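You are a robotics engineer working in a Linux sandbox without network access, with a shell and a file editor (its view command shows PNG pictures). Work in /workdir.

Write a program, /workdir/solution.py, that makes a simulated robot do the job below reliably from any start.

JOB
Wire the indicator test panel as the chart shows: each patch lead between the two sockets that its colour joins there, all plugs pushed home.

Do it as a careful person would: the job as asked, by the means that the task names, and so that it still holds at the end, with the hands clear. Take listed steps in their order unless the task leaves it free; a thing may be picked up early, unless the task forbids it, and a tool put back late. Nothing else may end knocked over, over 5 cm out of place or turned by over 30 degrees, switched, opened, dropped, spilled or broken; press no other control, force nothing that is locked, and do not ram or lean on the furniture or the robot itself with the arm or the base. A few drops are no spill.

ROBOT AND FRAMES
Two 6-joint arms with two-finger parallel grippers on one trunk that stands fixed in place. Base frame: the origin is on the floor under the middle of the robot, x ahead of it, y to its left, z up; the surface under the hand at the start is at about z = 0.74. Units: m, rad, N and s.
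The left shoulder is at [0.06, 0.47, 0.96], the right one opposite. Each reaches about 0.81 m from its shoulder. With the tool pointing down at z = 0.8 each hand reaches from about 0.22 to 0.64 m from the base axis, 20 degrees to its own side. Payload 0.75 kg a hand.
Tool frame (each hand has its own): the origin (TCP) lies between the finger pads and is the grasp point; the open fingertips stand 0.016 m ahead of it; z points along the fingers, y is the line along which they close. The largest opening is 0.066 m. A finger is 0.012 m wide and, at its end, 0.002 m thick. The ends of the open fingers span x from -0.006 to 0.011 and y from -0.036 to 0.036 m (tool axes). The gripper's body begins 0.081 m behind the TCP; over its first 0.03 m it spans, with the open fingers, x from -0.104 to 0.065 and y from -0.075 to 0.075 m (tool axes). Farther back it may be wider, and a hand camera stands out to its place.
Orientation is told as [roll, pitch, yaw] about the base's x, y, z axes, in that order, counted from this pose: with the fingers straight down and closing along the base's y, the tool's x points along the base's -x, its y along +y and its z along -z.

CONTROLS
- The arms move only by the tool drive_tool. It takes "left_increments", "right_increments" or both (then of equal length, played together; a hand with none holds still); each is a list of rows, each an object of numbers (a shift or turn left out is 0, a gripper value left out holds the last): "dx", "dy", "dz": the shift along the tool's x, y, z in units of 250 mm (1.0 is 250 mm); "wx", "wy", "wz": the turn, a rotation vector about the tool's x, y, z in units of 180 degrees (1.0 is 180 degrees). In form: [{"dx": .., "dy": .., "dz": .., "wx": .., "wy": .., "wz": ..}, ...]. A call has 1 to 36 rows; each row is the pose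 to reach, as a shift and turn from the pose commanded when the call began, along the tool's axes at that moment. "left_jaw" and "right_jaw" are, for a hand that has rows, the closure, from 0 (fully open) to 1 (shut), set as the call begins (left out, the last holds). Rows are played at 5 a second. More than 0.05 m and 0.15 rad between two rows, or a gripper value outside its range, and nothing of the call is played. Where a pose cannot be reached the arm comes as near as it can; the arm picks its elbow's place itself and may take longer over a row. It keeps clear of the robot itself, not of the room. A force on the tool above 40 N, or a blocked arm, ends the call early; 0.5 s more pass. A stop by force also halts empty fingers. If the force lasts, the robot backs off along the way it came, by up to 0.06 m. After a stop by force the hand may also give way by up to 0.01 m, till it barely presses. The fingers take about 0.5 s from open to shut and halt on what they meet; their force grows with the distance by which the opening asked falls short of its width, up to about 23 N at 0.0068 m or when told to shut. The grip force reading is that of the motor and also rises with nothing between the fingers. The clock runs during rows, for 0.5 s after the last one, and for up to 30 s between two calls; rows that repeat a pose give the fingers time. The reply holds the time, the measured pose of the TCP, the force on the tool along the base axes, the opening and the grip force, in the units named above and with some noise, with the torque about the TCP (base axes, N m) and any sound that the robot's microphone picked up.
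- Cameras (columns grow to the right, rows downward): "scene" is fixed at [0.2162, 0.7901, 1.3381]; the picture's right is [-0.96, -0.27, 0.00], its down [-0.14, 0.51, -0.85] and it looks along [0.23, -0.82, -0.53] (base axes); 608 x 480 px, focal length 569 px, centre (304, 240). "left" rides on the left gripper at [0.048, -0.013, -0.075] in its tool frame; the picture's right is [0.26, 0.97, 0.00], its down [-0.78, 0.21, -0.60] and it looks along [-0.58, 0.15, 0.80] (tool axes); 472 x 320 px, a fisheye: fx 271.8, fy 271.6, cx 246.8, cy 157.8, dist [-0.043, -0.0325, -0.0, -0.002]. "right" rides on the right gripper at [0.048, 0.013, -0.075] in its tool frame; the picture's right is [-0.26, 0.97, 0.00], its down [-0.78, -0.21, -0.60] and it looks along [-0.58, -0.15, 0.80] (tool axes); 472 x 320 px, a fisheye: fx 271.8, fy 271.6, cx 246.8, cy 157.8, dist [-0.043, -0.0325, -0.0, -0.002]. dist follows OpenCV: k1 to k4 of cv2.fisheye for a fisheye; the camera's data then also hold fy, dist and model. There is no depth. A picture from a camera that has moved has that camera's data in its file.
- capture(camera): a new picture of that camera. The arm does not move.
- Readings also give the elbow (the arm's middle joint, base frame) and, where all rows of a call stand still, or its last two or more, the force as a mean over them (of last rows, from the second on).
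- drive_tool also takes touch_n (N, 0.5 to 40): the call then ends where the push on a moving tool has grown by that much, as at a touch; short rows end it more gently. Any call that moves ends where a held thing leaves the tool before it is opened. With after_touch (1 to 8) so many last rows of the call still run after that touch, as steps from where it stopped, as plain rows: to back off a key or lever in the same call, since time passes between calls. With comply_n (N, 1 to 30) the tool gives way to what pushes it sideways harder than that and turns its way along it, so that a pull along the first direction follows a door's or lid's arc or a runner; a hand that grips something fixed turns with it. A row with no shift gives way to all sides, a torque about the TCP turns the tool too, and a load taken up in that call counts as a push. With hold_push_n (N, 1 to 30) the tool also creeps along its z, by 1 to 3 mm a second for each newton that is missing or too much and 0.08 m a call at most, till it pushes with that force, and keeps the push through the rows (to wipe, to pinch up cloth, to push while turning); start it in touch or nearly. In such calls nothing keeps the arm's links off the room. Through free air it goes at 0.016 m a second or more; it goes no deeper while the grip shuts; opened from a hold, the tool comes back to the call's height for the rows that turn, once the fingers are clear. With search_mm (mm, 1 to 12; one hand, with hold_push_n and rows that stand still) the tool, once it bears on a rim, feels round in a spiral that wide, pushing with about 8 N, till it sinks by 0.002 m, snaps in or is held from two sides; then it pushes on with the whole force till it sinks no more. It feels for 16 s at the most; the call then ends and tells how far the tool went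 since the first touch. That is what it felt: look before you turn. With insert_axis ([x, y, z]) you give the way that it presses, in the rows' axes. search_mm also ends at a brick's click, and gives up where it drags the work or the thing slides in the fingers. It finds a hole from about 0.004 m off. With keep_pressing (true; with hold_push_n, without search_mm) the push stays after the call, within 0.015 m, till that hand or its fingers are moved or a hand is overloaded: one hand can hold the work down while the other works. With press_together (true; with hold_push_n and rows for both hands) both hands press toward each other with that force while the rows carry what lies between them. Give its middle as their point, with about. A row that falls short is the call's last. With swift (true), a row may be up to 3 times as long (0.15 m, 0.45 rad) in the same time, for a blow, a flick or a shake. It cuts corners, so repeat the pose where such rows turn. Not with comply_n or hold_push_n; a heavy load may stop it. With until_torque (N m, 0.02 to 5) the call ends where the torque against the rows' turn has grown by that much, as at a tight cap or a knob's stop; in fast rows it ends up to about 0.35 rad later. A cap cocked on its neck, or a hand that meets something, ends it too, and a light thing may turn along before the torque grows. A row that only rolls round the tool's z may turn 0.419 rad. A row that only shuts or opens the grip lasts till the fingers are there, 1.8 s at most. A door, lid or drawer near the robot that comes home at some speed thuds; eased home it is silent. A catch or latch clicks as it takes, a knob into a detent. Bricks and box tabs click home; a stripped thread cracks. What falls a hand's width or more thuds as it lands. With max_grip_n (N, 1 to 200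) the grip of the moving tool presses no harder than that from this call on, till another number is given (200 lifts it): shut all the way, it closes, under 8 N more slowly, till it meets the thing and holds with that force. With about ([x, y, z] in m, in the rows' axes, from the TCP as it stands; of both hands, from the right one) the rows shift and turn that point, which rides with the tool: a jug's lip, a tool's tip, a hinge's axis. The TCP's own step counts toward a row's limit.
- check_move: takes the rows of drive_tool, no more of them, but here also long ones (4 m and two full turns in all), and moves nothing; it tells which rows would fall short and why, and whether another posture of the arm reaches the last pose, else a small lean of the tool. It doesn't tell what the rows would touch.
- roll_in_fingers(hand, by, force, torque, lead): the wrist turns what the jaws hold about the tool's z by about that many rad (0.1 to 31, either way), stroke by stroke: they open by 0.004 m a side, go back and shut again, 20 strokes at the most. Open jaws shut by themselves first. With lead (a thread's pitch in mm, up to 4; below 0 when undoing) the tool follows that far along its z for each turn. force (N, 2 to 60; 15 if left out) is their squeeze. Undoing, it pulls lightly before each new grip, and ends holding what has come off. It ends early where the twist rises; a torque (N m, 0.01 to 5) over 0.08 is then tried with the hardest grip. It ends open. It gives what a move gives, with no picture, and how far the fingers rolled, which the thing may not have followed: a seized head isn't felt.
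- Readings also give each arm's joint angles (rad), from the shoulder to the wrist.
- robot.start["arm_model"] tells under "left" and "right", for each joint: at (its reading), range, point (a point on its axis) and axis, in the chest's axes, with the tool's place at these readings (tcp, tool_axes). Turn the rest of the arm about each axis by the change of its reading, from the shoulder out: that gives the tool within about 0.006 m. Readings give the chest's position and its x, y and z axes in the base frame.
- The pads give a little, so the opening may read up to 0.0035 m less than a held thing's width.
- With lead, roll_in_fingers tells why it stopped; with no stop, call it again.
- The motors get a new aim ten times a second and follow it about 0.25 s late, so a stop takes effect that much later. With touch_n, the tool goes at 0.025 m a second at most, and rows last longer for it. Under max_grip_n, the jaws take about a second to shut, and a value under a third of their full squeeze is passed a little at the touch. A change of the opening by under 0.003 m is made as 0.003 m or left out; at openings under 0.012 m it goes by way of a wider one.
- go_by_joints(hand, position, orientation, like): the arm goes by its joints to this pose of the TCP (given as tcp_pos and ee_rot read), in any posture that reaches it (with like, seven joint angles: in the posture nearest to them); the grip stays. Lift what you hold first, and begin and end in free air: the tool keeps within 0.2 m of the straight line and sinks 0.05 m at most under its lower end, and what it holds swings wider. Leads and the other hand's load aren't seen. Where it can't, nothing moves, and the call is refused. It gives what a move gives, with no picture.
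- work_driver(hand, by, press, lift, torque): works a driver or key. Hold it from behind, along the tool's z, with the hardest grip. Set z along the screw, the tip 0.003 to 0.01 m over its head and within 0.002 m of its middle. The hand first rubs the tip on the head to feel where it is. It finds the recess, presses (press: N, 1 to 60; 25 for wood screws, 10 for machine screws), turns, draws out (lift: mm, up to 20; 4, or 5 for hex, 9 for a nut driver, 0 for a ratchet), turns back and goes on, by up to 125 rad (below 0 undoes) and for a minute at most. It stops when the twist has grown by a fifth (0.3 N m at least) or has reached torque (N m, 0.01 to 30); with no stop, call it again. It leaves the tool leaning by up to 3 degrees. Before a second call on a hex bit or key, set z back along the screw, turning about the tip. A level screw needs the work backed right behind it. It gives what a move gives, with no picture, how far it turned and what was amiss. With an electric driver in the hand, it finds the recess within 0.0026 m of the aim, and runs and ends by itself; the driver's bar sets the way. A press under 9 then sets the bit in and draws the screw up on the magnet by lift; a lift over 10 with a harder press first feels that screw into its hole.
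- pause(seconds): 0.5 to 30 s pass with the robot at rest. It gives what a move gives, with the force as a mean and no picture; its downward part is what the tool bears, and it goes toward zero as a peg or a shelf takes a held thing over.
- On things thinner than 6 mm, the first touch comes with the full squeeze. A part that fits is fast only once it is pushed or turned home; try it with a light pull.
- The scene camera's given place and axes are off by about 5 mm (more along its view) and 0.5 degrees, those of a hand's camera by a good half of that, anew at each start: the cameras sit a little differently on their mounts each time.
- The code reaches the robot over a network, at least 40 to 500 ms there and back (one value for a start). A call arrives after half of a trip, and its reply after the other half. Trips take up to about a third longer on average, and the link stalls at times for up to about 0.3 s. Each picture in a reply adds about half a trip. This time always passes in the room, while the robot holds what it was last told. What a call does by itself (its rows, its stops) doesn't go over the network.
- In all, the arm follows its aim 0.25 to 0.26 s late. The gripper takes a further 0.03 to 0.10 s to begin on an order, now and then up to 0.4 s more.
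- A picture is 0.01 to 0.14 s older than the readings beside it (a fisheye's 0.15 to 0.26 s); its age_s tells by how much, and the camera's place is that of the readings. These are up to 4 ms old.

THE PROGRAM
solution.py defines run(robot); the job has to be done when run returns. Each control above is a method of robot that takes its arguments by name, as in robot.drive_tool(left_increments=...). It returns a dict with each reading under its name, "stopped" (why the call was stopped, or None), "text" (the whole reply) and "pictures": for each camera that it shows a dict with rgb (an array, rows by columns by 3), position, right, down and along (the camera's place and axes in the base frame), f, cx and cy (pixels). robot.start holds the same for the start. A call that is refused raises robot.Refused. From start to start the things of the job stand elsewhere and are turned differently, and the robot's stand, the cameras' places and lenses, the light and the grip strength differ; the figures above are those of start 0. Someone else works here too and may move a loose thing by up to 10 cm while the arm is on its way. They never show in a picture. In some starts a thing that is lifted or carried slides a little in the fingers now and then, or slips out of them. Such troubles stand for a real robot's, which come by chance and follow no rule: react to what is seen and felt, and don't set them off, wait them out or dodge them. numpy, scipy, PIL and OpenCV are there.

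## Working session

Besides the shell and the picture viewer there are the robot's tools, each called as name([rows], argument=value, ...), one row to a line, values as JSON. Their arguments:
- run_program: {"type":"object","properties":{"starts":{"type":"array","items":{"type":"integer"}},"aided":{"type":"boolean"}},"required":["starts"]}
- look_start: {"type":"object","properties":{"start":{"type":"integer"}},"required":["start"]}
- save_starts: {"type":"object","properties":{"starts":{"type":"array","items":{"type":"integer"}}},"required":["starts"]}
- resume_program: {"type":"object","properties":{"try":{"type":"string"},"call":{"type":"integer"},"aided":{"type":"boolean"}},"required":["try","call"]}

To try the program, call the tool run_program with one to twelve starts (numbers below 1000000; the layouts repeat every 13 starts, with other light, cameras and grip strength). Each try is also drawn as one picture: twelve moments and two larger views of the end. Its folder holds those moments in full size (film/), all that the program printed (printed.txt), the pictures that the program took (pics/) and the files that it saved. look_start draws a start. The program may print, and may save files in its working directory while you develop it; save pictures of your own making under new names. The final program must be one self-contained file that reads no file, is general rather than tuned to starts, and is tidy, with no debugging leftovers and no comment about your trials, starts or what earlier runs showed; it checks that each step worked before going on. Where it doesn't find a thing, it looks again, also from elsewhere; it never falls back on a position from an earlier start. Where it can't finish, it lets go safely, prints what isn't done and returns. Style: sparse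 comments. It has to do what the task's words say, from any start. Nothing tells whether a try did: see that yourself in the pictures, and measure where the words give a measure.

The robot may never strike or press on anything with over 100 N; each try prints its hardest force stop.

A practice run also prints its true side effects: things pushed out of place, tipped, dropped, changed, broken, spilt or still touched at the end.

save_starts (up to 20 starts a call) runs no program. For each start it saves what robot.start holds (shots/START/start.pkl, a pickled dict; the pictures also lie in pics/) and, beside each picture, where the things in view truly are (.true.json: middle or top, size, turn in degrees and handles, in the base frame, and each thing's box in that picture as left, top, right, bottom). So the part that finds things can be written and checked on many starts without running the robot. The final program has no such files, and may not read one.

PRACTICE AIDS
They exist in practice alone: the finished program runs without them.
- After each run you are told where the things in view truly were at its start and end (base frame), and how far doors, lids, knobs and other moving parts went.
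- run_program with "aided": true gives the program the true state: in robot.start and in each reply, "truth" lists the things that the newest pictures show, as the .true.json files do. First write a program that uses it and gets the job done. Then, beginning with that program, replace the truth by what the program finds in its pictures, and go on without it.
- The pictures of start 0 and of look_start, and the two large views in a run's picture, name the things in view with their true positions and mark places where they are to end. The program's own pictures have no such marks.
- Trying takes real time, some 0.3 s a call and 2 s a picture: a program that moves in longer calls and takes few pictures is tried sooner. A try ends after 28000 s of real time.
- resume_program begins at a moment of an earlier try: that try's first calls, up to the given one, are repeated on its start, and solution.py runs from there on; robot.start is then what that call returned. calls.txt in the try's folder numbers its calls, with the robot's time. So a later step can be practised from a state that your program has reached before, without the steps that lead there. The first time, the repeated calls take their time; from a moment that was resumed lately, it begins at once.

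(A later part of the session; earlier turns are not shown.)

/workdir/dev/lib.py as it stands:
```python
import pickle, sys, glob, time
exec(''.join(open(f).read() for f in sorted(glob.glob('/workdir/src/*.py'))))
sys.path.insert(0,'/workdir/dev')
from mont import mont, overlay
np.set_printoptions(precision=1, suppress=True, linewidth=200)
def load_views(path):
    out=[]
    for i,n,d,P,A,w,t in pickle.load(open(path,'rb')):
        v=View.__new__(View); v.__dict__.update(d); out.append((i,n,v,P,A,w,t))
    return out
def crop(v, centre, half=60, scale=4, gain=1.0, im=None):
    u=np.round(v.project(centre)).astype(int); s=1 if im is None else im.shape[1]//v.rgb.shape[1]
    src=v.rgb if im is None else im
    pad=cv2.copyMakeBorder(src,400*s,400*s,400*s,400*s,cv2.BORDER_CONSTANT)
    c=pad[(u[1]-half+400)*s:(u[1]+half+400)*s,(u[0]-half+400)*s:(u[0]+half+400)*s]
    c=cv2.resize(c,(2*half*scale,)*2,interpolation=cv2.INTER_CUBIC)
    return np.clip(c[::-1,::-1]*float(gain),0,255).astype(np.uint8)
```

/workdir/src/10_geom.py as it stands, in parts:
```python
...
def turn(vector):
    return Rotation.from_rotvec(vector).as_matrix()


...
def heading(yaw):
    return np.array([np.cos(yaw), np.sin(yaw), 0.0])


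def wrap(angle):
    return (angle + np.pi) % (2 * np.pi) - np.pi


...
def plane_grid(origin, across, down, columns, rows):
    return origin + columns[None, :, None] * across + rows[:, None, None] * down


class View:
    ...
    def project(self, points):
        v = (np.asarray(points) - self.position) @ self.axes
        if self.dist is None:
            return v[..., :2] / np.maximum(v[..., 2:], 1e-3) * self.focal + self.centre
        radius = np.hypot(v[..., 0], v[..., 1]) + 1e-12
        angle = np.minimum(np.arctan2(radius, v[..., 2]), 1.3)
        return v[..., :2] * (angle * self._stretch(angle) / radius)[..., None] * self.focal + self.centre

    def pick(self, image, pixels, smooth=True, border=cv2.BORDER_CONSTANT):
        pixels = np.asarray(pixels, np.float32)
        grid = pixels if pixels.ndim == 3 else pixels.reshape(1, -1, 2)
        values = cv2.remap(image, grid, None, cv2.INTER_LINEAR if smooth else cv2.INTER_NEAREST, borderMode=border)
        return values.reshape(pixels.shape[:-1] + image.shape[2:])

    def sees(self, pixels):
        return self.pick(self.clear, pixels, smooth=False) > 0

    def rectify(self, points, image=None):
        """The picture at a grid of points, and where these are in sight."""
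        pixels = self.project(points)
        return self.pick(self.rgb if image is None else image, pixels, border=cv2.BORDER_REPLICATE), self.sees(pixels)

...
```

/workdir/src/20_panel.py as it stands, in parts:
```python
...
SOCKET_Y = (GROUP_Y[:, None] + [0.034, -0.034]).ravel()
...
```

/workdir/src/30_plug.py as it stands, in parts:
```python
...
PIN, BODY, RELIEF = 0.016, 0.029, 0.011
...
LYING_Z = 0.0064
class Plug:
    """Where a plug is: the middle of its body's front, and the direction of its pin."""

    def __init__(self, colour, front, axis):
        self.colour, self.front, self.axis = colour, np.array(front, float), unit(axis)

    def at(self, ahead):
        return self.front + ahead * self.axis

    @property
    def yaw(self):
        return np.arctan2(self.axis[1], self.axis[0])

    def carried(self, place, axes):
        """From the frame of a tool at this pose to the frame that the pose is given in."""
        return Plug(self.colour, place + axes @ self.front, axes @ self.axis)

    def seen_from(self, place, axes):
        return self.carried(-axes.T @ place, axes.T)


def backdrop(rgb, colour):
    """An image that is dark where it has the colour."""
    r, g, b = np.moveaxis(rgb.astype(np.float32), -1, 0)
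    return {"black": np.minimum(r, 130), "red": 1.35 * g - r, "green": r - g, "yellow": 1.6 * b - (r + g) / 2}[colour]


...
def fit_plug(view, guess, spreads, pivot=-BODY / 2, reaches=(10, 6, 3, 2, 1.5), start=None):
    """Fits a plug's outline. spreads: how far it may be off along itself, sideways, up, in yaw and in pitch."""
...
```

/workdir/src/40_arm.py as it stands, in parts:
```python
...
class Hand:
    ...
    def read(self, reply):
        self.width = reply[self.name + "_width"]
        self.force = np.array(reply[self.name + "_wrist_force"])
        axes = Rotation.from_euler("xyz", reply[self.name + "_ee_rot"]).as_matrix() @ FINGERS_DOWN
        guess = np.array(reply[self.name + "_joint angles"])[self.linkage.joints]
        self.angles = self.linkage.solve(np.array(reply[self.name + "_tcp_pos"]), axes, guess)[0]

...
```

```bash
cd /workdir; cat dev/mont.py; cat > dev/s1.py <<'E'
exec(open('/workdir/dev/lib.py').read())
run=sys.argv[1]
vs=load_views(f'runs/{run}/views.pkl')
ims=[cv2.resize(vs[0][2].rgb,(472,320))]+[v.rgb[::-1,::-1] for i,n,v,P,A,w,t in vs[1:]]
while len(ims)%4: ims.append(np.zeros_like(ims[0]))
cv2.imwrite('view/m.png',np.vstack([np.hstack(ims[i:i+4]) for i in range(0,len(ims),4)])[...,::-1])
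print(vs[0][6])
E
python3 dev/s1.py 010_start14
```

```text
import sys, glob
from PIL import Image, ImageDraw
def mont(files, out, cols=3, scale=1.0, rot=True, labels=None):
    ims=[]
    for f in files:
        im=Image.open(f).convert('RGB') if isinstance(f,str) else Image.fromarray(f)
        if rot and im.size==(472,320): im=im.rotate(180)
        if scale!=1: im=im.resize((int(im.width*scale),int(im.height*scale)),Image.BICUBIC)
        ims.append(im)
    w=max(i.width for i in ims); h=max(i.height for i in ims)
    W=Image.new('RGB',(w*cols,h*((len(ims)+cols-1)//cols)))
    for i,im in enumerate(ims):
        W.paste(im,(w*(i%cols),h*(i//cols)))
        lab=labels[i] if labels else (files[i].split('/')[-1] if isinstance(files[i],str) else '')
        ImageDraw.Draw(W).text((w*(i%cols)+3,h*(i//cols)+3),str(lab),fill=(255,0,255))
    W.save(out)
if __name__=='__main__':
    mont(sys.argv[4:], sys.argv[1], int(sys.argv[2]), float(sys.argv[3]))
import cv2, numpy as np
def overlay(view, pixels, fit=None, scale=2, im=None):
    if im is None: im=cv2.resize(view.rgb,None,fx=scale,fy=scale,interpolation=cv2.INTER_CUBIC)
    for i,u in enumerate(pixels):
        if fit is not None and not fit.visible[i]: continue
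        col=(0,255,255) if fit is None else ((0,255,0) if fit.inliers[i] else (255,0,255))
        cv2.circle(im,tuple(int(round(((a+.5)*scale-.5)*8)) for a in u),8,col,-1,cv2.LINE_AA,3)
    return im
[{'name': 'red patch lead', 'centre': [0.313, 0.061, 0.742], 'corners': [[0.232, 0.07, 0.742], [0.24, 0.018, 0.742], [0.422, 0.055, 0.746], [0.412, 0.106, 0.746]], 'top_z': 0.746}, {'name': 'red banana plug', 'centre': [0.438, 0.111, 0.746], 'size': [0.013, 0.013, 0.056], 'yaw': 101.0, 'tilt': 90, 'foot_top_z': [0.74, 0.753]}, {'name': 'red banana plug', 'centre': [0.447, 0.06, 0.746], 'size': [0.013, 0.013, 0.056], 'yaw': 101.0, 'tilt': 90, 'foot_top_z': [0.74, 0.753]}, {'name': 'yellow patch lead', 'centre': [0.296, -0.15, 0.743], 'corners': [[0.216, -0.15, 0.744], [0.228, -0.2, 0.742], [0.404, -0.138, 0.746], [0.386, -0.089, 0.746]], 'top_z': 0.746}, {'name': 'yellow banana plug', 'centre': [0.41, -0.08, 0.746], 'size': [0.013, 0.013, 0.056], 'yaw': 109.0, 'tilt': 90, 'foot_top_z': [0.739, 0.754]}, {'name': 'yellow banana plug', 'centre': [0.429, -0.128, 0.746], 'size': [0.013, 0.013, 0.056], 'yaw': 111.0, 'tilt': 90, 'foot_top_z': [0.74, 0.753]}, {'name': 'black patch lead', 'centre': [0.372, 0.348, 0.742], 'corners': [[0.289, 0.372, 0.742], [0.452, 0.272, 0.746], [0.478, 0.318, 0.746], [0.317, 0.412, 0.742]], 'top_z': 0.746}, {'name': 'black banana plug', 'centre': [0.5, 0.305, 0.746], 'size': [0.013, 0.013, 0.056], 'yaw': 60.0, 'tilt': 90, 'foot_top_z': [0.74, 0.753]}, {'name': 'black banana plug', 'centre': [0.474, 0.26, 0.746], 'size': [0.013, 0.013, 0.056], 'yaw': 60.0, 'tilt': 90, 'foot_top_z': [0.74, 0.753]}, {'name': 'green patch lead', 'centre': [0.362, -0.095, 0.742], 'corners': [[0.277, -0.095, 0.742], [0.288, -0.141, 0.742], [0.471, -0.085, 0.746], [0.454, -0.036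, 0.746]], 'top_z': 0.746}, {'name': 'green banana plug', 'centre': [0.479, -0.028, 0.746], 'size': [0.013, 0.013, 0.056], 'yaw': 109.0, 'tilt': 90, 'foot_top_z': [0.74, 0.753]}, {'name': 'green banana plug', 'centre': [0.496, -0.077, 0.746], 'size': [0.013, 0.013, 0.056], 'yaw': 109.0, 'tilt': 90, 'foot_top_z': [0.74, 0.753]}]
```

View /workdir/view/m.png

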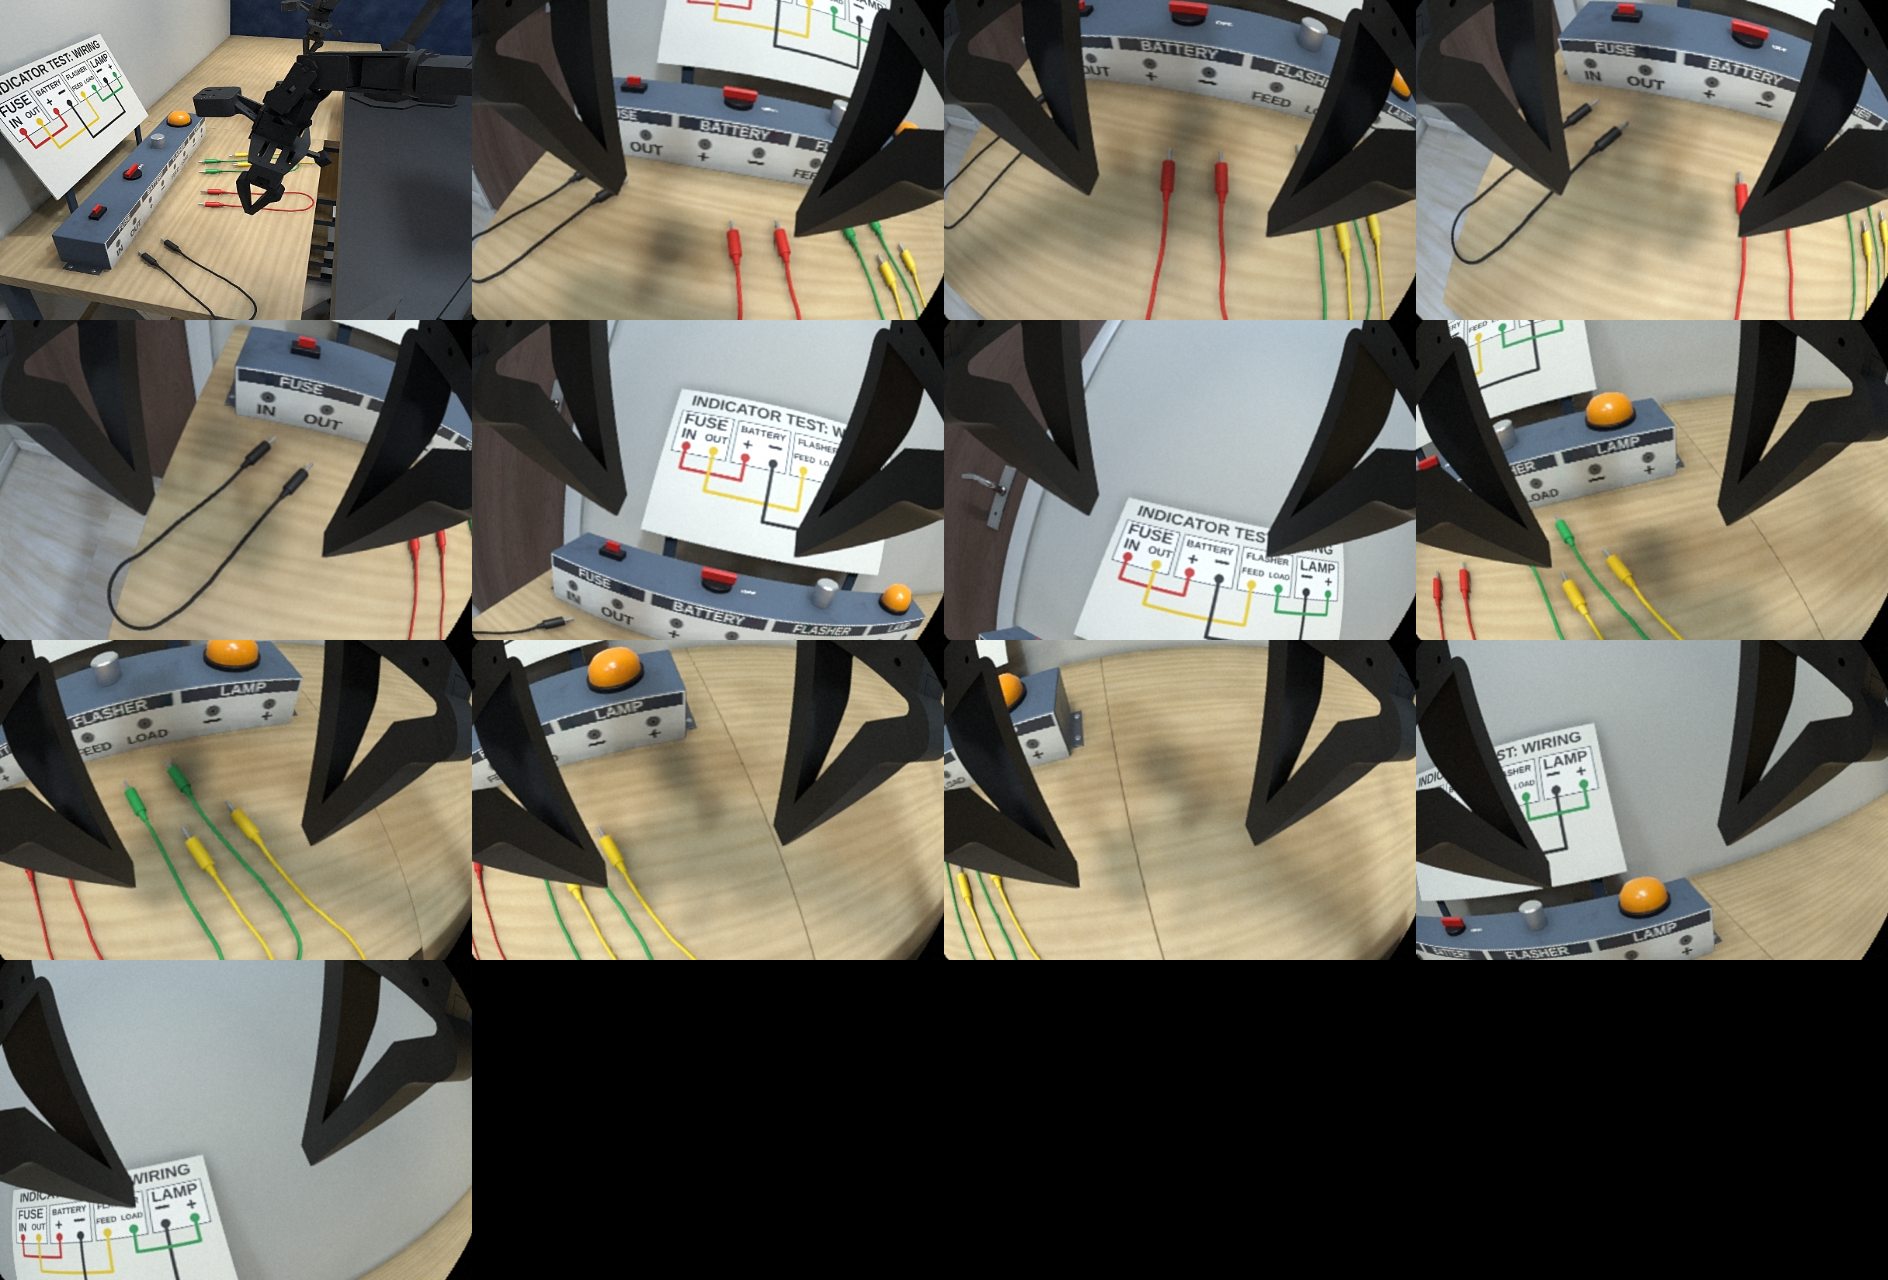

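```bash
cd /workdir; cat > dev/s2.py <<'E'
exec(open('/workdir/dev/lib.py').read())
ims=[];ims2=[]
for s in range(13,25):
    vs=load_views(f'runs/010_start{s}/views.pkl')
    ims.append(vs[0][2].rgb[:, :400]); print(s, vs[0][3]*1000, [ (t['name'],t['centre'],t.get('size'),t.get('yaw'),t.get('tilt')) for v in vs for t in v[6] if 'chart' in t['name']][:1])
    ims2.append(vs[6][2].rgb[::-1,::-1])
cv2.imwrite('view/m.png',np.vstack([np.hstack(ims[i:i+4]) for i in range(0,12,4)])[...,::-1])
cv2.imwrite('view/m2.png',np.vstack([np.hstack(ims2[i:i+4]) for i in range(0,12,4)])[...,::-1])
E
python3 dev/s2.py
```

```text
13 [549.5 112.1 740. ] []
14 [559.7  57.3 740. ] []
15 [549.9 109.9 740. ] []
16 [561.   51.8 740. ] []
17 [548.9 113.5 740. ] []
18 [558.9 -37.5 740. ] []
19 [550.6  53.1 740. ] []
20 [551.2  51.8 740. ] []
21 [550.7  50.2 740. ] []
22 [504.3 -50.2 740. ] []
23 [541.9  62.3 740. ] []
24 [550.5  62.1 740. ] []
```

View /workdir/view/m.png

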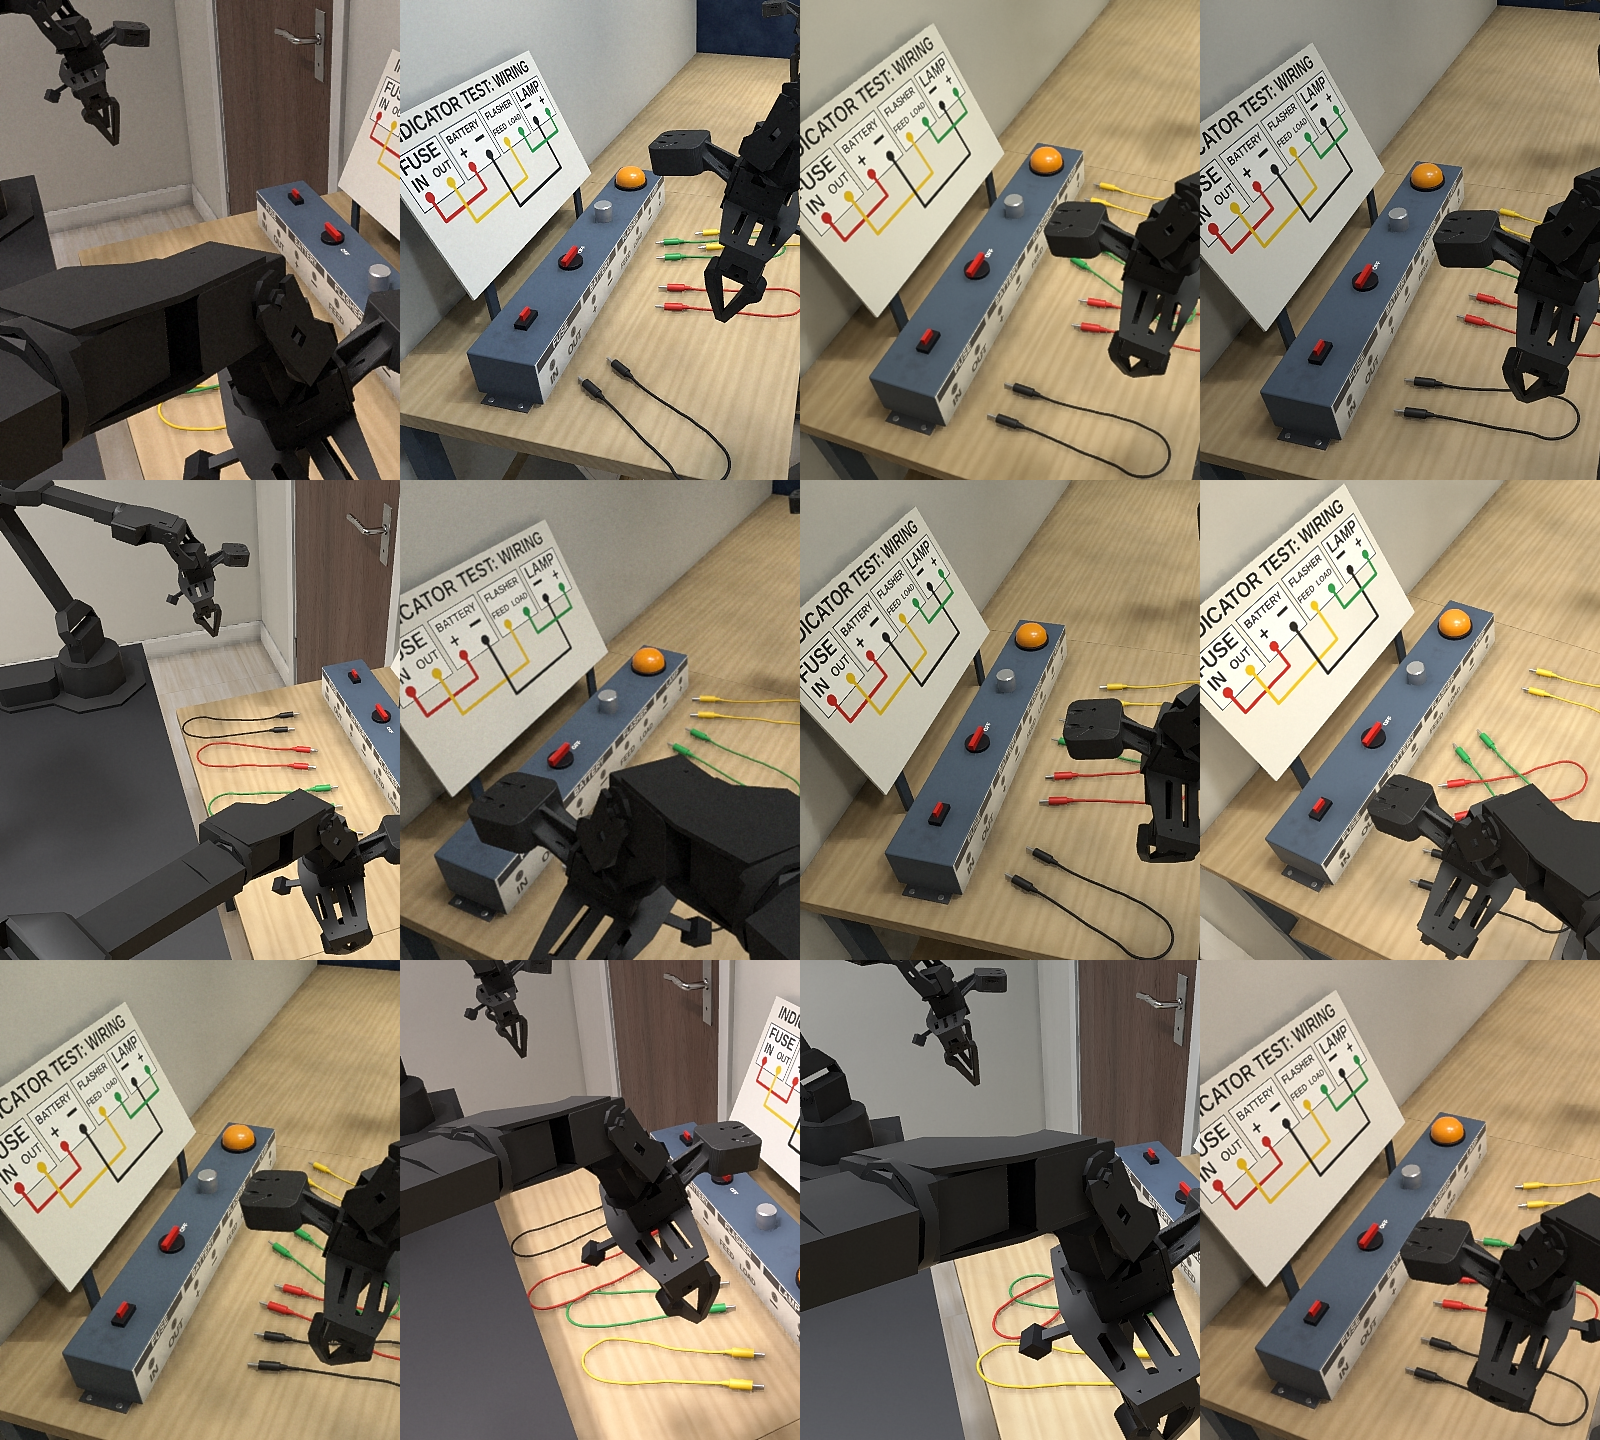

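View /workdir/view/m2.png

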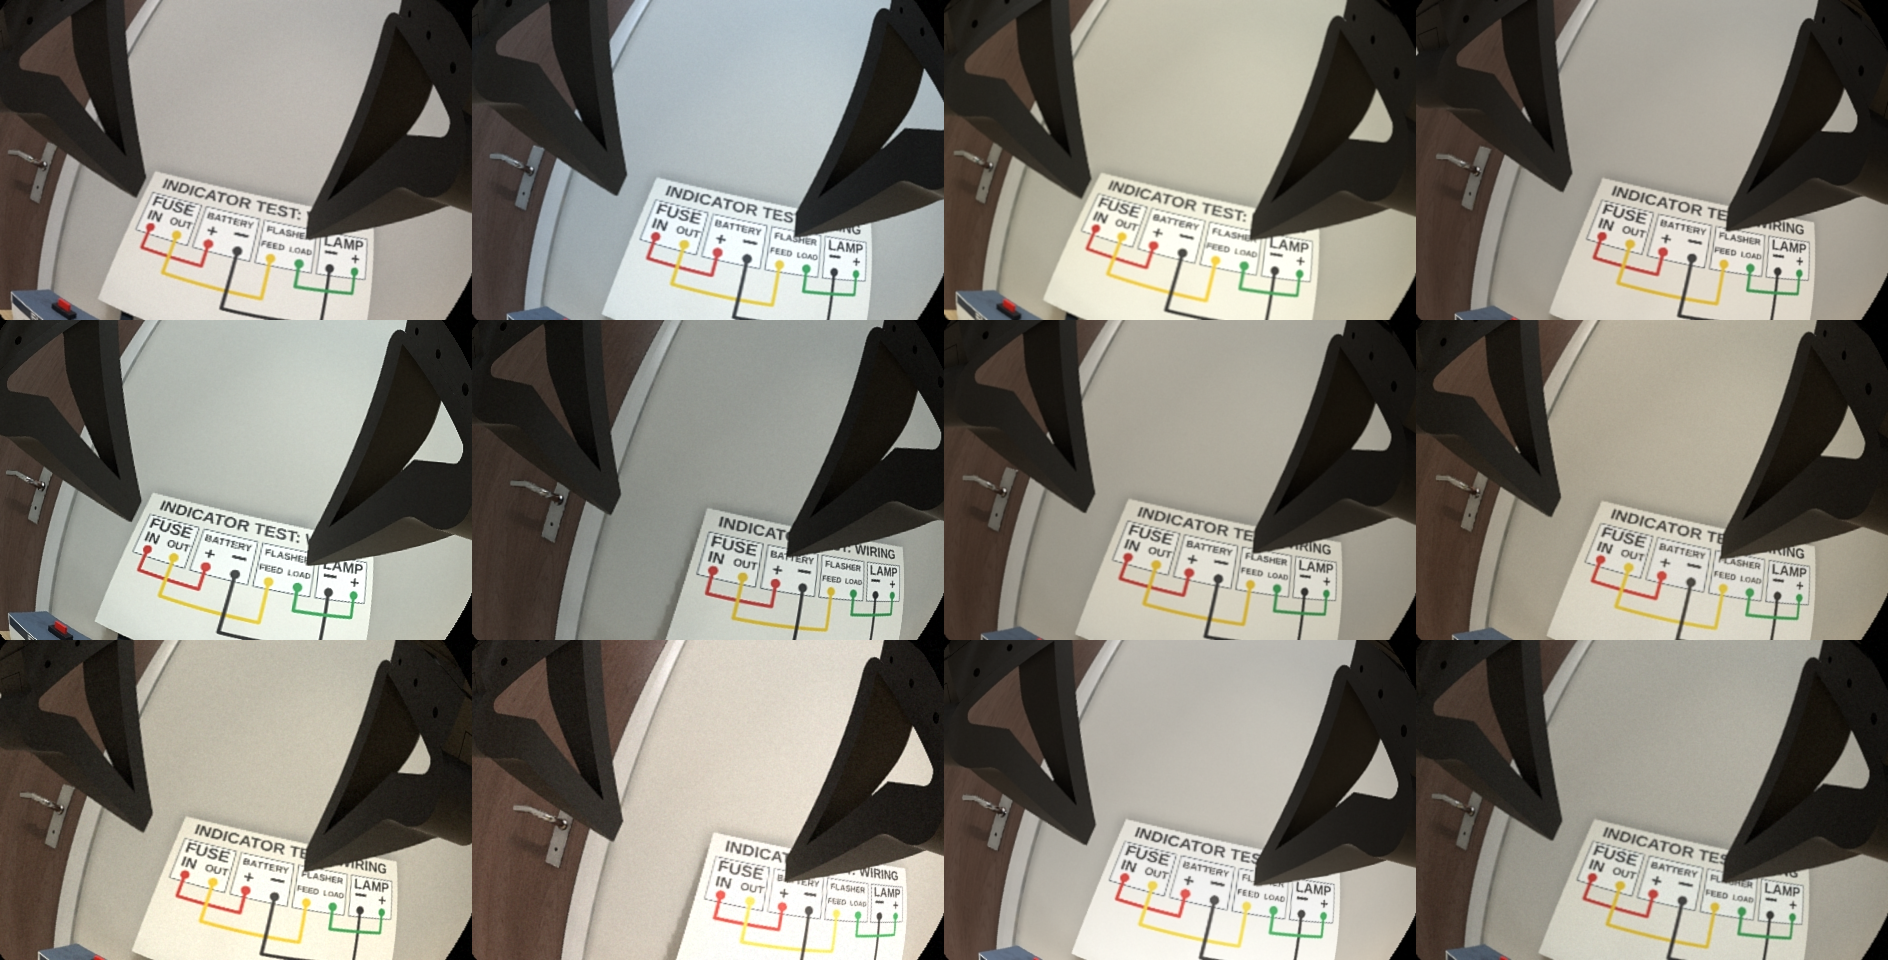

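```bash
cd /workdir; cat > dev/s3.py <<'E'
exec(open('/workdir/dev/lib.py').read())
from scipy.optimize import least_squares
# triangulate coloured dots
def dots(v):
    out={}
    for c in ('red','green'):
        b=backdrop(v.rgb,c); m=(b<-25).astype(np.float32)
        s=cv2.GaussianBlur(m,(0,0),3.0)
        pk=(s==cv2.dilate(s,np.ones((15,15))))&(s>0.5)
        out[c]=[(x,y,s[y,x]) for y,x in zip(*np.nonzero(pk))]
    return out
for s in (14,20,21,18):
    vs=load_views(f'runs/010_start{s}/views.pkl')
    best=[]
    ims=[]
    for k in (0,5,6,12):
        v=vs[k][2]
        lean=np.radians(30)
        up=np.array([np.sin(lean),0,np.cos(lean)])
        g=plane_grid(np.array([0.15,0,0.25]),-Y,-up,np.arange(-0.3,0.3,0.0015),np.arange(-0.2,0.2,0.0015))
        im,seen=v.rectify(g); im=im.copy(); im[~seen]//=3; ims.append(im)
    if s==14: rows=[]
    rows.append(np.hstack(ims))
cv2.imwrite('view/m.png',np.vstack(rows)[...,::-1])
E
python3 dev/s3.py
```

```text
(no output)
```

View /workdir/view/m.png

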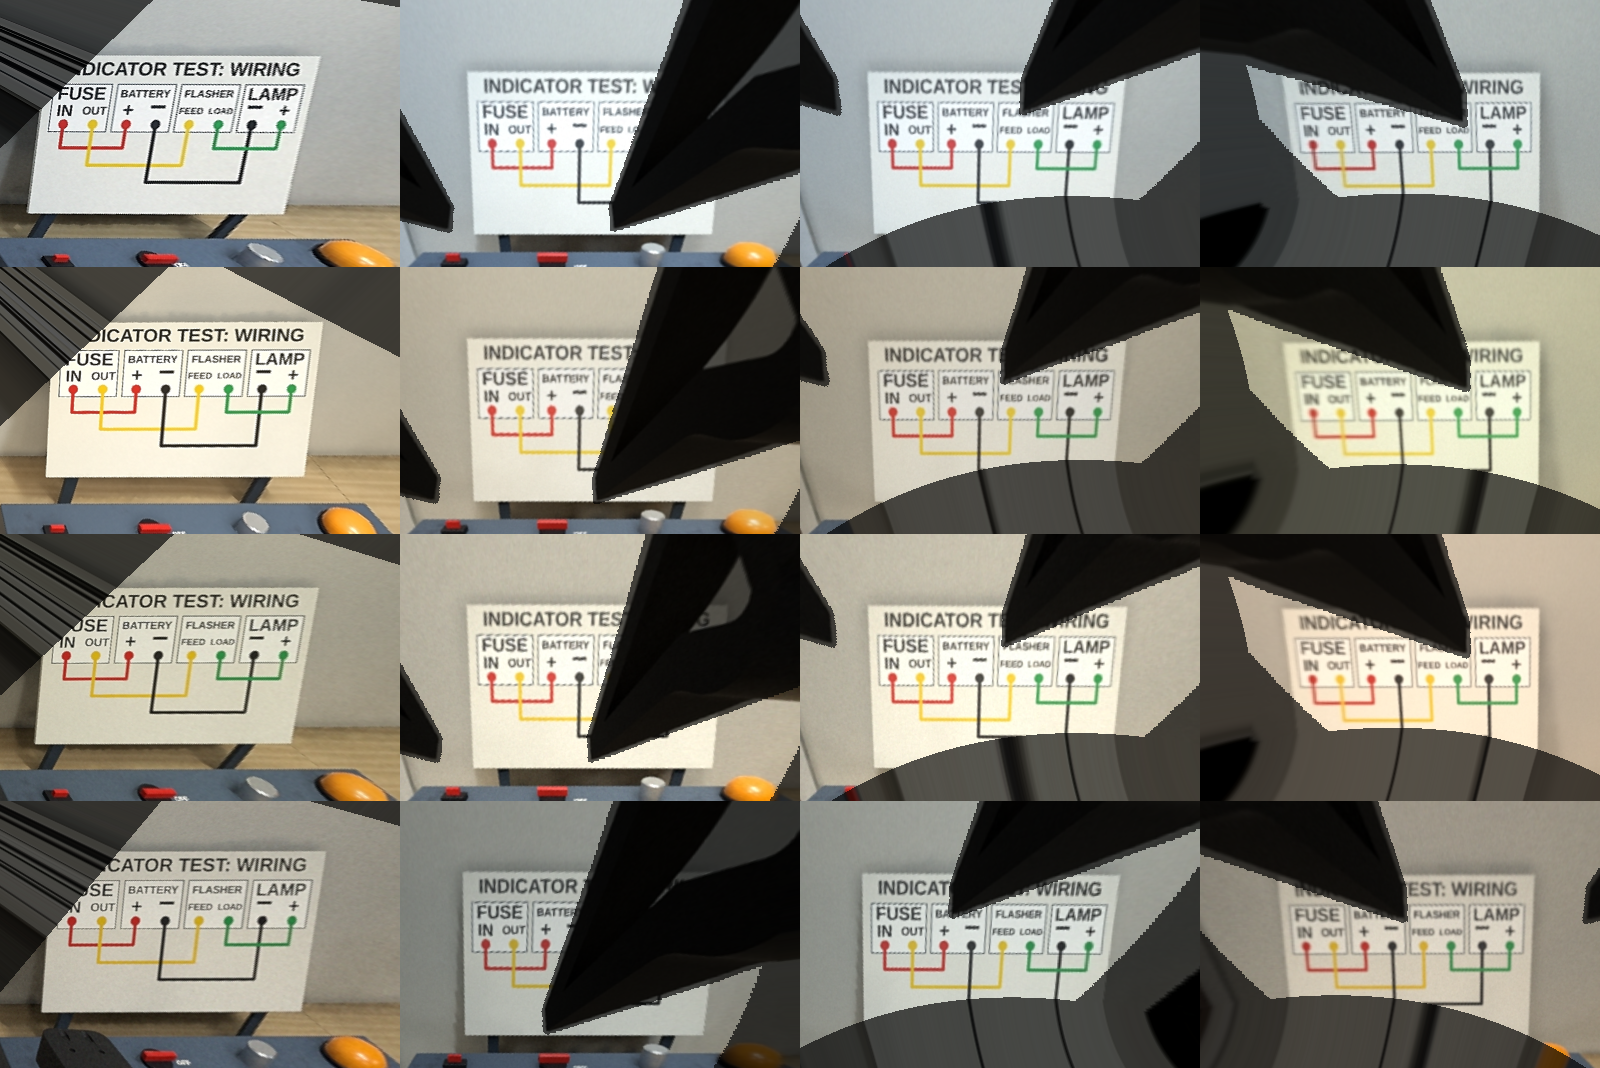

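```bash
cd /workdir; cat > src/25_chart.py <<'E'


# ---------------------------------------------------------------- the chart

COLOURS = ("red", "yellow", "green", "black")
CHART_INKS = np.array([[0.85, 0.25, 0.25], [1.0, 0.85, 0.3], [0.3, 0.7, 0.42], [0.27, 0.27, 0.27]])
CHART_MIDDLE, CHART_LEAN, CHART_CELL = np.array([0.15, 0.0, 0.24]), 0.5, 0.0015


def disc(radius):
    return cv2.getStructuringElement(cv2.MORPH_ELLIPSE, (2 * radius + 1,) * 2)


def peaks(score, least, apart):
    """Columns and rows of the local maxima, the highest first."""
    rows, columns = np.nonzero((score == cv2.dilate(score, disc(apart))) & (score > least))
    order = np.argsort(-score[rows, columns])
    return np.column_stack([columns[order], rows[order]])


def read_chart(view):
    """The colours of the chart's row of dots, one for each socket from the left, or None."""
    grid = plane_grid(CHART_MIDDLE, -Y, -turn(Y * CHART_LEAN) @ Z,
                      np.arange(-0.33, 0.33, CHART_CELL), np.arange(-0.16, 0.16, CHART_CELL))
    image, seen = view.rectify(grid)
    image = cv2.GaussianBlur(image.astype(np.float32), (0, 0), 1.0)
    tint = image / (cv2.blur(cv2.dilate(image, disc(12)), (15, 15)) + 1)
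    ink = 1 - tint.min(axis=2)
    solid = cv2.GaussianBlur(cv2.erode(ink, disc(2)), (0, 0), 1.0) - cv2.medianBlur((255 * ink).astype(np.uint8), 19) / np.float32(255)
    dots = peaks(solid * seen, 0.15, 7)[:80]
    strengths = solid[dots[:, 1], dots[:, 0]]
    shares = (SOCKET_Y[0] - SOCKET_Y) / (SOCKET_Y[0] - SOCKET_Y[-1])
    best, answer = 0.0, None
    for first, last in itertools.permutations(dots, 2):
        if not (0.24 < (last - first)[0] * CHART_CELL < 0.4 and abs((last - first)[1]) < 0.15 * (last - first)[0]):
            continue
        gaps = np.linalg.norm(first + shares[:, None, None] * (last - first) - dots, axis=2)
        row = gaps.argmin(axis=1)
        colours = [COLOURS[np.linalg.norm(CHART_INKS - tint[r, c], axis=1).argmin()] for c, r in dots[row]]
        if gaps.min(axis=1).max() < 6 and sorted(colours) == sorted(COLOURS * 2) and strengths[row].sum() > best:
            best, answer = strengths[row].sum(), colours
    return answer
E
cat > dev/s4.py <<'E'
exec(open('/workdir/dev/lib.py').read())
want=['red','yellow','red','black','yellow','green','black','green']
for s in range(13,25):
    vs=load_views(f'runs/010_start{s}/views.pkl'); t=time.time()
    rs=[read_chart(v[2]) for v in vs]
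    print(s,''.join('.' if r is None else 'Y' if r==want else 'X' for r in rs), round(time.time()-t,1))
# colour stats
st={c:[] for c in COLOURS}
for s in range(13,25):
    vs=load_views(f'runs/010_start{s}/views.pkl'); org=vs[0][3]
    for k in (1,2,3,4,7,8,9,10):
        v=vs[k][2]
        g=plane_grid(np.array([0,0,LYING_Z]),-Y,-X,np.arange(-0.3,0.3,0.004),np.arange(0.01,0.28,0.004))
        im,seen=v.rectify(g); tab=np.median(im[seen],0)
        for t in vs[k][6]:
            if 'plug' in t['name']:
                c=np.array(t['centre'])-org; c[2]=LYING_Z; u=v.project(c[None])
                if v.sees(u)[0] and np.linalg.norm(c-v.position)<0.33:
                    st[t['name'].split()[0]].append(np.r_[v.pick(cv2.blur(v.rgb,(3,3)),u)[0]/tab,tab])
np.set_printoptions(precision=2)
for c in st: print(c,len(st[c]),'\n',np.percentile(st[c],[10,30,50,70,90],axis=0))
E
python3 dev/s4.py
```

```text
13 Y.....Y.....Y 0.3
14 Y.....Y.....Y 0.3
15 Y.....Y.....Y 0.3
16 Y.....Y.....Y 0.3
17 Y.....Y.....Y 0.3
18 Y.....Y.....Y 0.3
19 Y.....Y.....Y 0.3
20 Y.....Y.....Y 0.3
21 Y.....Y.....Y 0.3
22 Y.....Y.....Y 0.3
23 YY....Y.....Y 0.3
24 Y.....Y.....Y 0.3
red 61 
 [[  0.66   0.23   0.26 166.   150.   109.  ]
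 [  0.75   0.3    0.31 182.   157.   118.  ]
 [  0.87   0.36   0.39 192.   167.   125.  ]
 [  1.05   0.49   0.5  198.   172.   131.  ]
 [  1.17   0.74   0.75 213.   184.   136.  ]]
yellow 63 
 [[  0.74   0.71   0.22 161.   138.   101.  ]
 [  0.98   0.9    0.29 173.   150.6  112.4 ]
 [  1.1    1.04   0.34 186.   161.   118.  ]
 [  1.17   1.16   0.44 204.   172.8  125.  ]
 [  1.32   1.3    0.52 219.   184.5  140.  ]]
green 40 
 [[  0.28   0.67   0.5  157.   135.    96.8 ]
 [  0.32   0.84   0.66 174.1  150.   108.1 ]
 [  0.35   0.93   0.74 182.   157.5  118.  ]
 [  0.61   1.02   0.81 198.9  172.   126.9 ]
 [  0.81   1.1    0.89 213.   179.3  136.1 ]]
black 57 
 [[  0.21   0.21   0.23 166.6  146.6  112.2 ]
 [  0.24   0.26   0.28 181.   155.8  119.  ]
 [  0.3    0.3    0.35 184.   161.   124.  ]
 [  0.4    0.41   0.43 198.2  172.   133.  ]
 [  0.67   0.68   0.69 216.   184.8  142.4 ]]
```

```bash
cd /workdir; cat > src/35_table.py <<'E'


# ---------------------------------------------------------------- the table

TABLE_CELL = 0.0015
TABLE = plane_grid(LYING_Z * Z, -Y, -X, np.arange(-0.5, 0.5, TABLE_CELL), np.arange(0.004, 0.4, TABLE_CELL))


def table_cells(points):
    offset = (TABLE[0, 0] - points) / TABLE_CELL
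    return offset[..., [1, 0]].astype(np.float32)


def plug_template(yaw):
    span = TABLE_CELL * np.arange(-24, 25)
    offsets = plane_grid(np.zeros(3), -Y, -X, span, span)
    ahead, aside = offsets @ heading(yaw) - BODY / 2, np.abs(offsets @ heading(yaw + np.pi / 2))
    body = (ahead < 0) & (ahead > -BODY) & (aside < 0.0052)
    relief = (ahead <= -BODY) & (ahead > -0.047) & (aside < 0.0025)
    around = (ahead < 0.014) & (ahead > -0.047) & (aside < 0.013) & \
        ((aside > 0.0085) | (ahead > 0.005) | ((ahead < -BODY - 0.004) & (aside > 0.0055)))
    template = (body | relief) / (body | relief).sum() - around / around.sum()
    return cv2.GaussianBlur(template.astype(np.float32), (0, 0), 0.6)


TEMPLATE_YAWS = np.linspace(-np.pi, np.pi, 32, endpoint=False)
TEMPLATES = [plug_template(yaw) for yaw in TEMPLATE_YAWS]


class TableView:
    """A view laid onto the table: how much each place has of each lead's colour."""

    def __init__(self, view):
        self.view = view
        image, seen = view.rectify(TABLE)
        rays = TABLE - view.position
        self.range = np.linalg.norm(rays, axis=2)
        self.seen = seen & (self.range < 0.42) & (-rays[..., 2] > 0.4 * self.range)
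        image = image.astype(np.float32) + 4
        wood = self.seen & (image[..., 0] > 1.1 * image[..., 2]) & (image[..., 1] > 50)
        r, g, b = np.moveaxis(image / (np.median(image[wood], axis=0) if wood.any() else 255), -1, 0)
        bright = np.maximum(r, g)
        ground = np.clip(cv2.blur(cv2.morphologyEx(bright, cv2.MORPH_CLOSE, disc(10)), (7, 7)), 0.45, 1.1)
        shares = {"red": (r - g) / (r + 0.1), "green": (g - r) / (g + 0.1), "yellow": (np.minimum(r, g) - b) / (g + 0.1),
                  "black": 0.95 - bright / ground}
        self.colours = {name: np.clip((share - 0.12) / 0.3, 0, 1) * self.seen for name, share in shares.items()}
        self.colours["black"] *= 1 - np.maximum(self.colours["red"], self.colours["green"])

    def plugs(self, colour):
        """Fits of the plugs of this colour that lie in view."""
        amount = self.colours[colour].astype(np.float32)
        padded = np.pad(amount, 30)
        fits = []
        for column, row in peaks(cv2.GaussianBlur(amount, (0, 0), 3.5), 0.42, 7)[:12]:
            scores = np.array([cv2.matchTemplate(padded[row:row + 61, column:column + 61], t, cv2.TM_CCORR) for t in TEMPLATES])
            index, down, across = np.unravel_index(scores.argmax(), scores.shape)
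            if scores.max() < 0.35:
                continue
            middle = TABLE[row, column] - TABLE_CELL * np.array([down - 6, across - 6, 0])
            axis = heading(TEMPLATE_YAWS[index])
            fit = max((fit_plug(self.view, Plug(colour, middle + way * axis * BODY / 2, way * axis), (0.004, 0.003, 0.001, 0.12, 0.03),
                                reaches=(5, 3, 2, 1.5)) for way in (1, -1)), key=lambda f: f.inliers.sum())
            fit.score = scores.max()
            if not any(fit.plug.near(other.plug, 0.009) for other in fits):
                fits.append(fit)
        return fits
E
python3 - <<'E'
import re
p='/workdir/src/30_plug.py'; s=open(p).read()
s=s.replace('''    def carried(self''','''    @property
    def middle(self):
        return self.at(-BODY / 2)

    def near(self, other, distance):
        return np.linalg.norm(self.middle - other.middle) < distance

    def carried(self''')
open(p,'w').write(s)
E
cat > dev/s5.py <<'E'
exec(open('/workdir/dev/lib.py').read())
good=[];bad=[];miss=[]; ims=[]
for s in range(13,25):
    vs=load_views(f'runs/010_start{s}/views.pkl'); org=vs[0][3]; t0=time.time()
    truth={}
    for v in vs:
        for t in v[6]:
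            if 'plug' in t['name']: truth[tuple(t['centre'])]=t
    found={k:0 for k in truth}
    for k in (1,2,3,4,7,8,9,10):
        v=vs[k][2]; tv=TableView(v)
        for c in COLOURS:
            for f in tv.plugs(c):
                ts=[t for t in truth.values() if t['name'].startswith(c)]
                t=min(ts,key=lambda t:np.linalg.norm((np.array(t['centre'])-org-f.plug.at(-.012))[:2]))
                d=(f.plug.at(-.012)-np.array(t['centre'])+org)[:2]*1000; dy=np.degrees(wrap(f.plug.yaw-np.radians(t['yaw']-90)))
                rec=(s,k,c,round(float(f.score),2),round(float(f.share),2),int(f.inliers.sum()),int(f.visible.sum()),d,round(dy),f.plug.middle*1000)
                if np.linalg.norm(d)<20 and abs(dy)<25: good.append(rec); found[tuple(t['centre'])]+=f.inliers.sum()>35
                else: bad.append(rec)
    print(s,len(truth),[int(x) for x in found.values()],round(time.time()-t0,1))
np.set_printoptions(precision=2)
for c in COLOURS: print(c,np.percentile([g[3:7] for g in good if g[2]==c],[2,10,50,90],axis=0).T.round(2).tolist(), np.std([g[8] for g in good if g[2]==c]))
np.set_printoptions(precision=0)
print(len(good),len(bad))
for b in sorted(bad,key=lambda b:-b[5])[:25]: print(*b)
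E
python3 dev/s5.py
```

```text
13 8 [3, 5, 2, 4, 2, 3, 2, 4] 1.5
14 8 [3, 3, 4, 4, 2, 2, 1, 2] 1.5
15 8 [2, 4, 3, 3, 1, 1, 1, 0] 1.3
16 8 [2, 4, 3, 3, 2, 2, 1, 3] 1.1
17 8 [2, 3, 3, 4, 2, 2, 3, 3] 1.4
18 8 [1, 1, 3, 2, 3, 3, 4, 3] 1.2
19 8 [3, 3, 4, 4, 1, 2, 1, 2] 1.8
20 8 [3, 3, 3, 2, 3, 2, 1, 1] 1.3
21 8 [3, 4, 3, 2, 3, 2, 0, 3] 1.3
22 8 [2, 3, 2, 2, 4, 3, 3, 3] 1.2
23 8 [4, 3, 2, 5, 3, 2, 1, 1] 1.4
24 8 [3, 3, 3, 3, 2, 2, 2, 1] 1.3
red [[0.73, 0.82, 0.94, 0.97], [0.44, 0.74, 1.0, 1.0], [14.8, 25.0, 51.0, 51.0], [30.8, 32.0, 51.0, 51.0]] 1.9190853394342309
yellow [[0.66, 0.77, 0.94, 0.97], [0.59, 0.75, 1.0, 1.0], [20.0, 28.0, 51.0, 51.0], [30.6, 35.0, 51.0, 51.0]] 1.9572782869272203
green [[0.73, 0.82, 0.93, 0.96], [0.44, 0.64, 1.0, 1.0], [14.0, 20.6, 51.0, 51.0], [28.32, 32.0, 51.0, 51.0]] 2.047117082459693
black [[0.8, 0.83, 0.93, 0.96], [0.36, 0.94, 1.0, 1.0], [13.22, 29.1, 51.0, 51.0], [31.88, 36.1, 51.0, 51.0]] 1.7371499377853237
311 144
23 1 yellow 0.86 0.67 34 51 [-12.  10.] -177 [-145. -208.    6.]
24 7 black 0.53 0.57 29 51 [ -57. -377.] -156 [-152. -223.    6.]
16 4 black 0.9 0.68 28 41 [ 5. -3.] -179 [-76. 179.   6.]
21 4 green 0.86 0.62 28 45 [-12.   1.] 176 [-95. -29.   7.]
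22 2 black 0.89 0.63 26 41 [-223.  116.] 81 [-324.  317.    6.]
18 8 yellow 0.56 0.47 24 51 [-126.  -36.] 179 [-200. -251.    7.]
20 2 yellow 0.82 0.6 24 40 [-7. -2.] -179 [-135. -189.    7.]
21 8 green 0.69 0.63 24 38 [-1. -4.] -180 [-108.  -82.    6.]
22 9 black 0.72 0.59 22 37 [-237. -481.] 68 [-331. -332.    6.]
21 2 yellow 0.61 0.55 21 38 [-29.  12.] 3 [-103. -216.    6.]
16 2 black 0.59 0.39 20 51 [-158.   -9.] 167 [-244.  224.    7.]
18 7 yellow 0.58 0.39 20 51 [-134.  -50.] -178 [-190. -314.    6.]
22 8 black 0.85 0.53 20 38 [-235. -355.] 83 [-329. -206.    7.]
18 4 black 0.43 0.37 19 51 [-40. 179.] -173 [-96. 368.   7.]
18 7 yellow 0.59 0.37 19 51 [-150.  -57.] 5 [-211. -322.    6.]
19 8 red 0.68 0.49 19 39 [-33.  -7.] 12 [-119.   97.    7.]
23 2 black 0.85 0.49 19 39 [-21.  13.] -2 [-175.  169.    6.]
15 1 black 0.67 0.42 18 43 [-44.  10.] 8 [-120.  263.    7.]
17 2 black 0.6 0.35 18 51 [-111.   21.] -1 [-239.  199.    6.]
19 9 red 0.64 0.72 18 25 [-59. -18.] 13 [-139.   32.    7.]
23 1 black 0.58 0.35 18 51 [-56.  34.] 177 [-183.  234.    7.]
23 2 yellow 0.43 0.45 18 40 [-37.  23.] 172 [-149. -146.    6.]
23 4 red 0.58 0.35 18 51 [-79. -21.] 4 [-177.   47.    6.]
23 4 black 0.76 0.55 18 33 [-24.  15.] 179 [-174.  168.    6.]
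14 9 yellow 0.61 0.47 17 36 [-23.  -5.] 179 [-170. -142.    6.]
```

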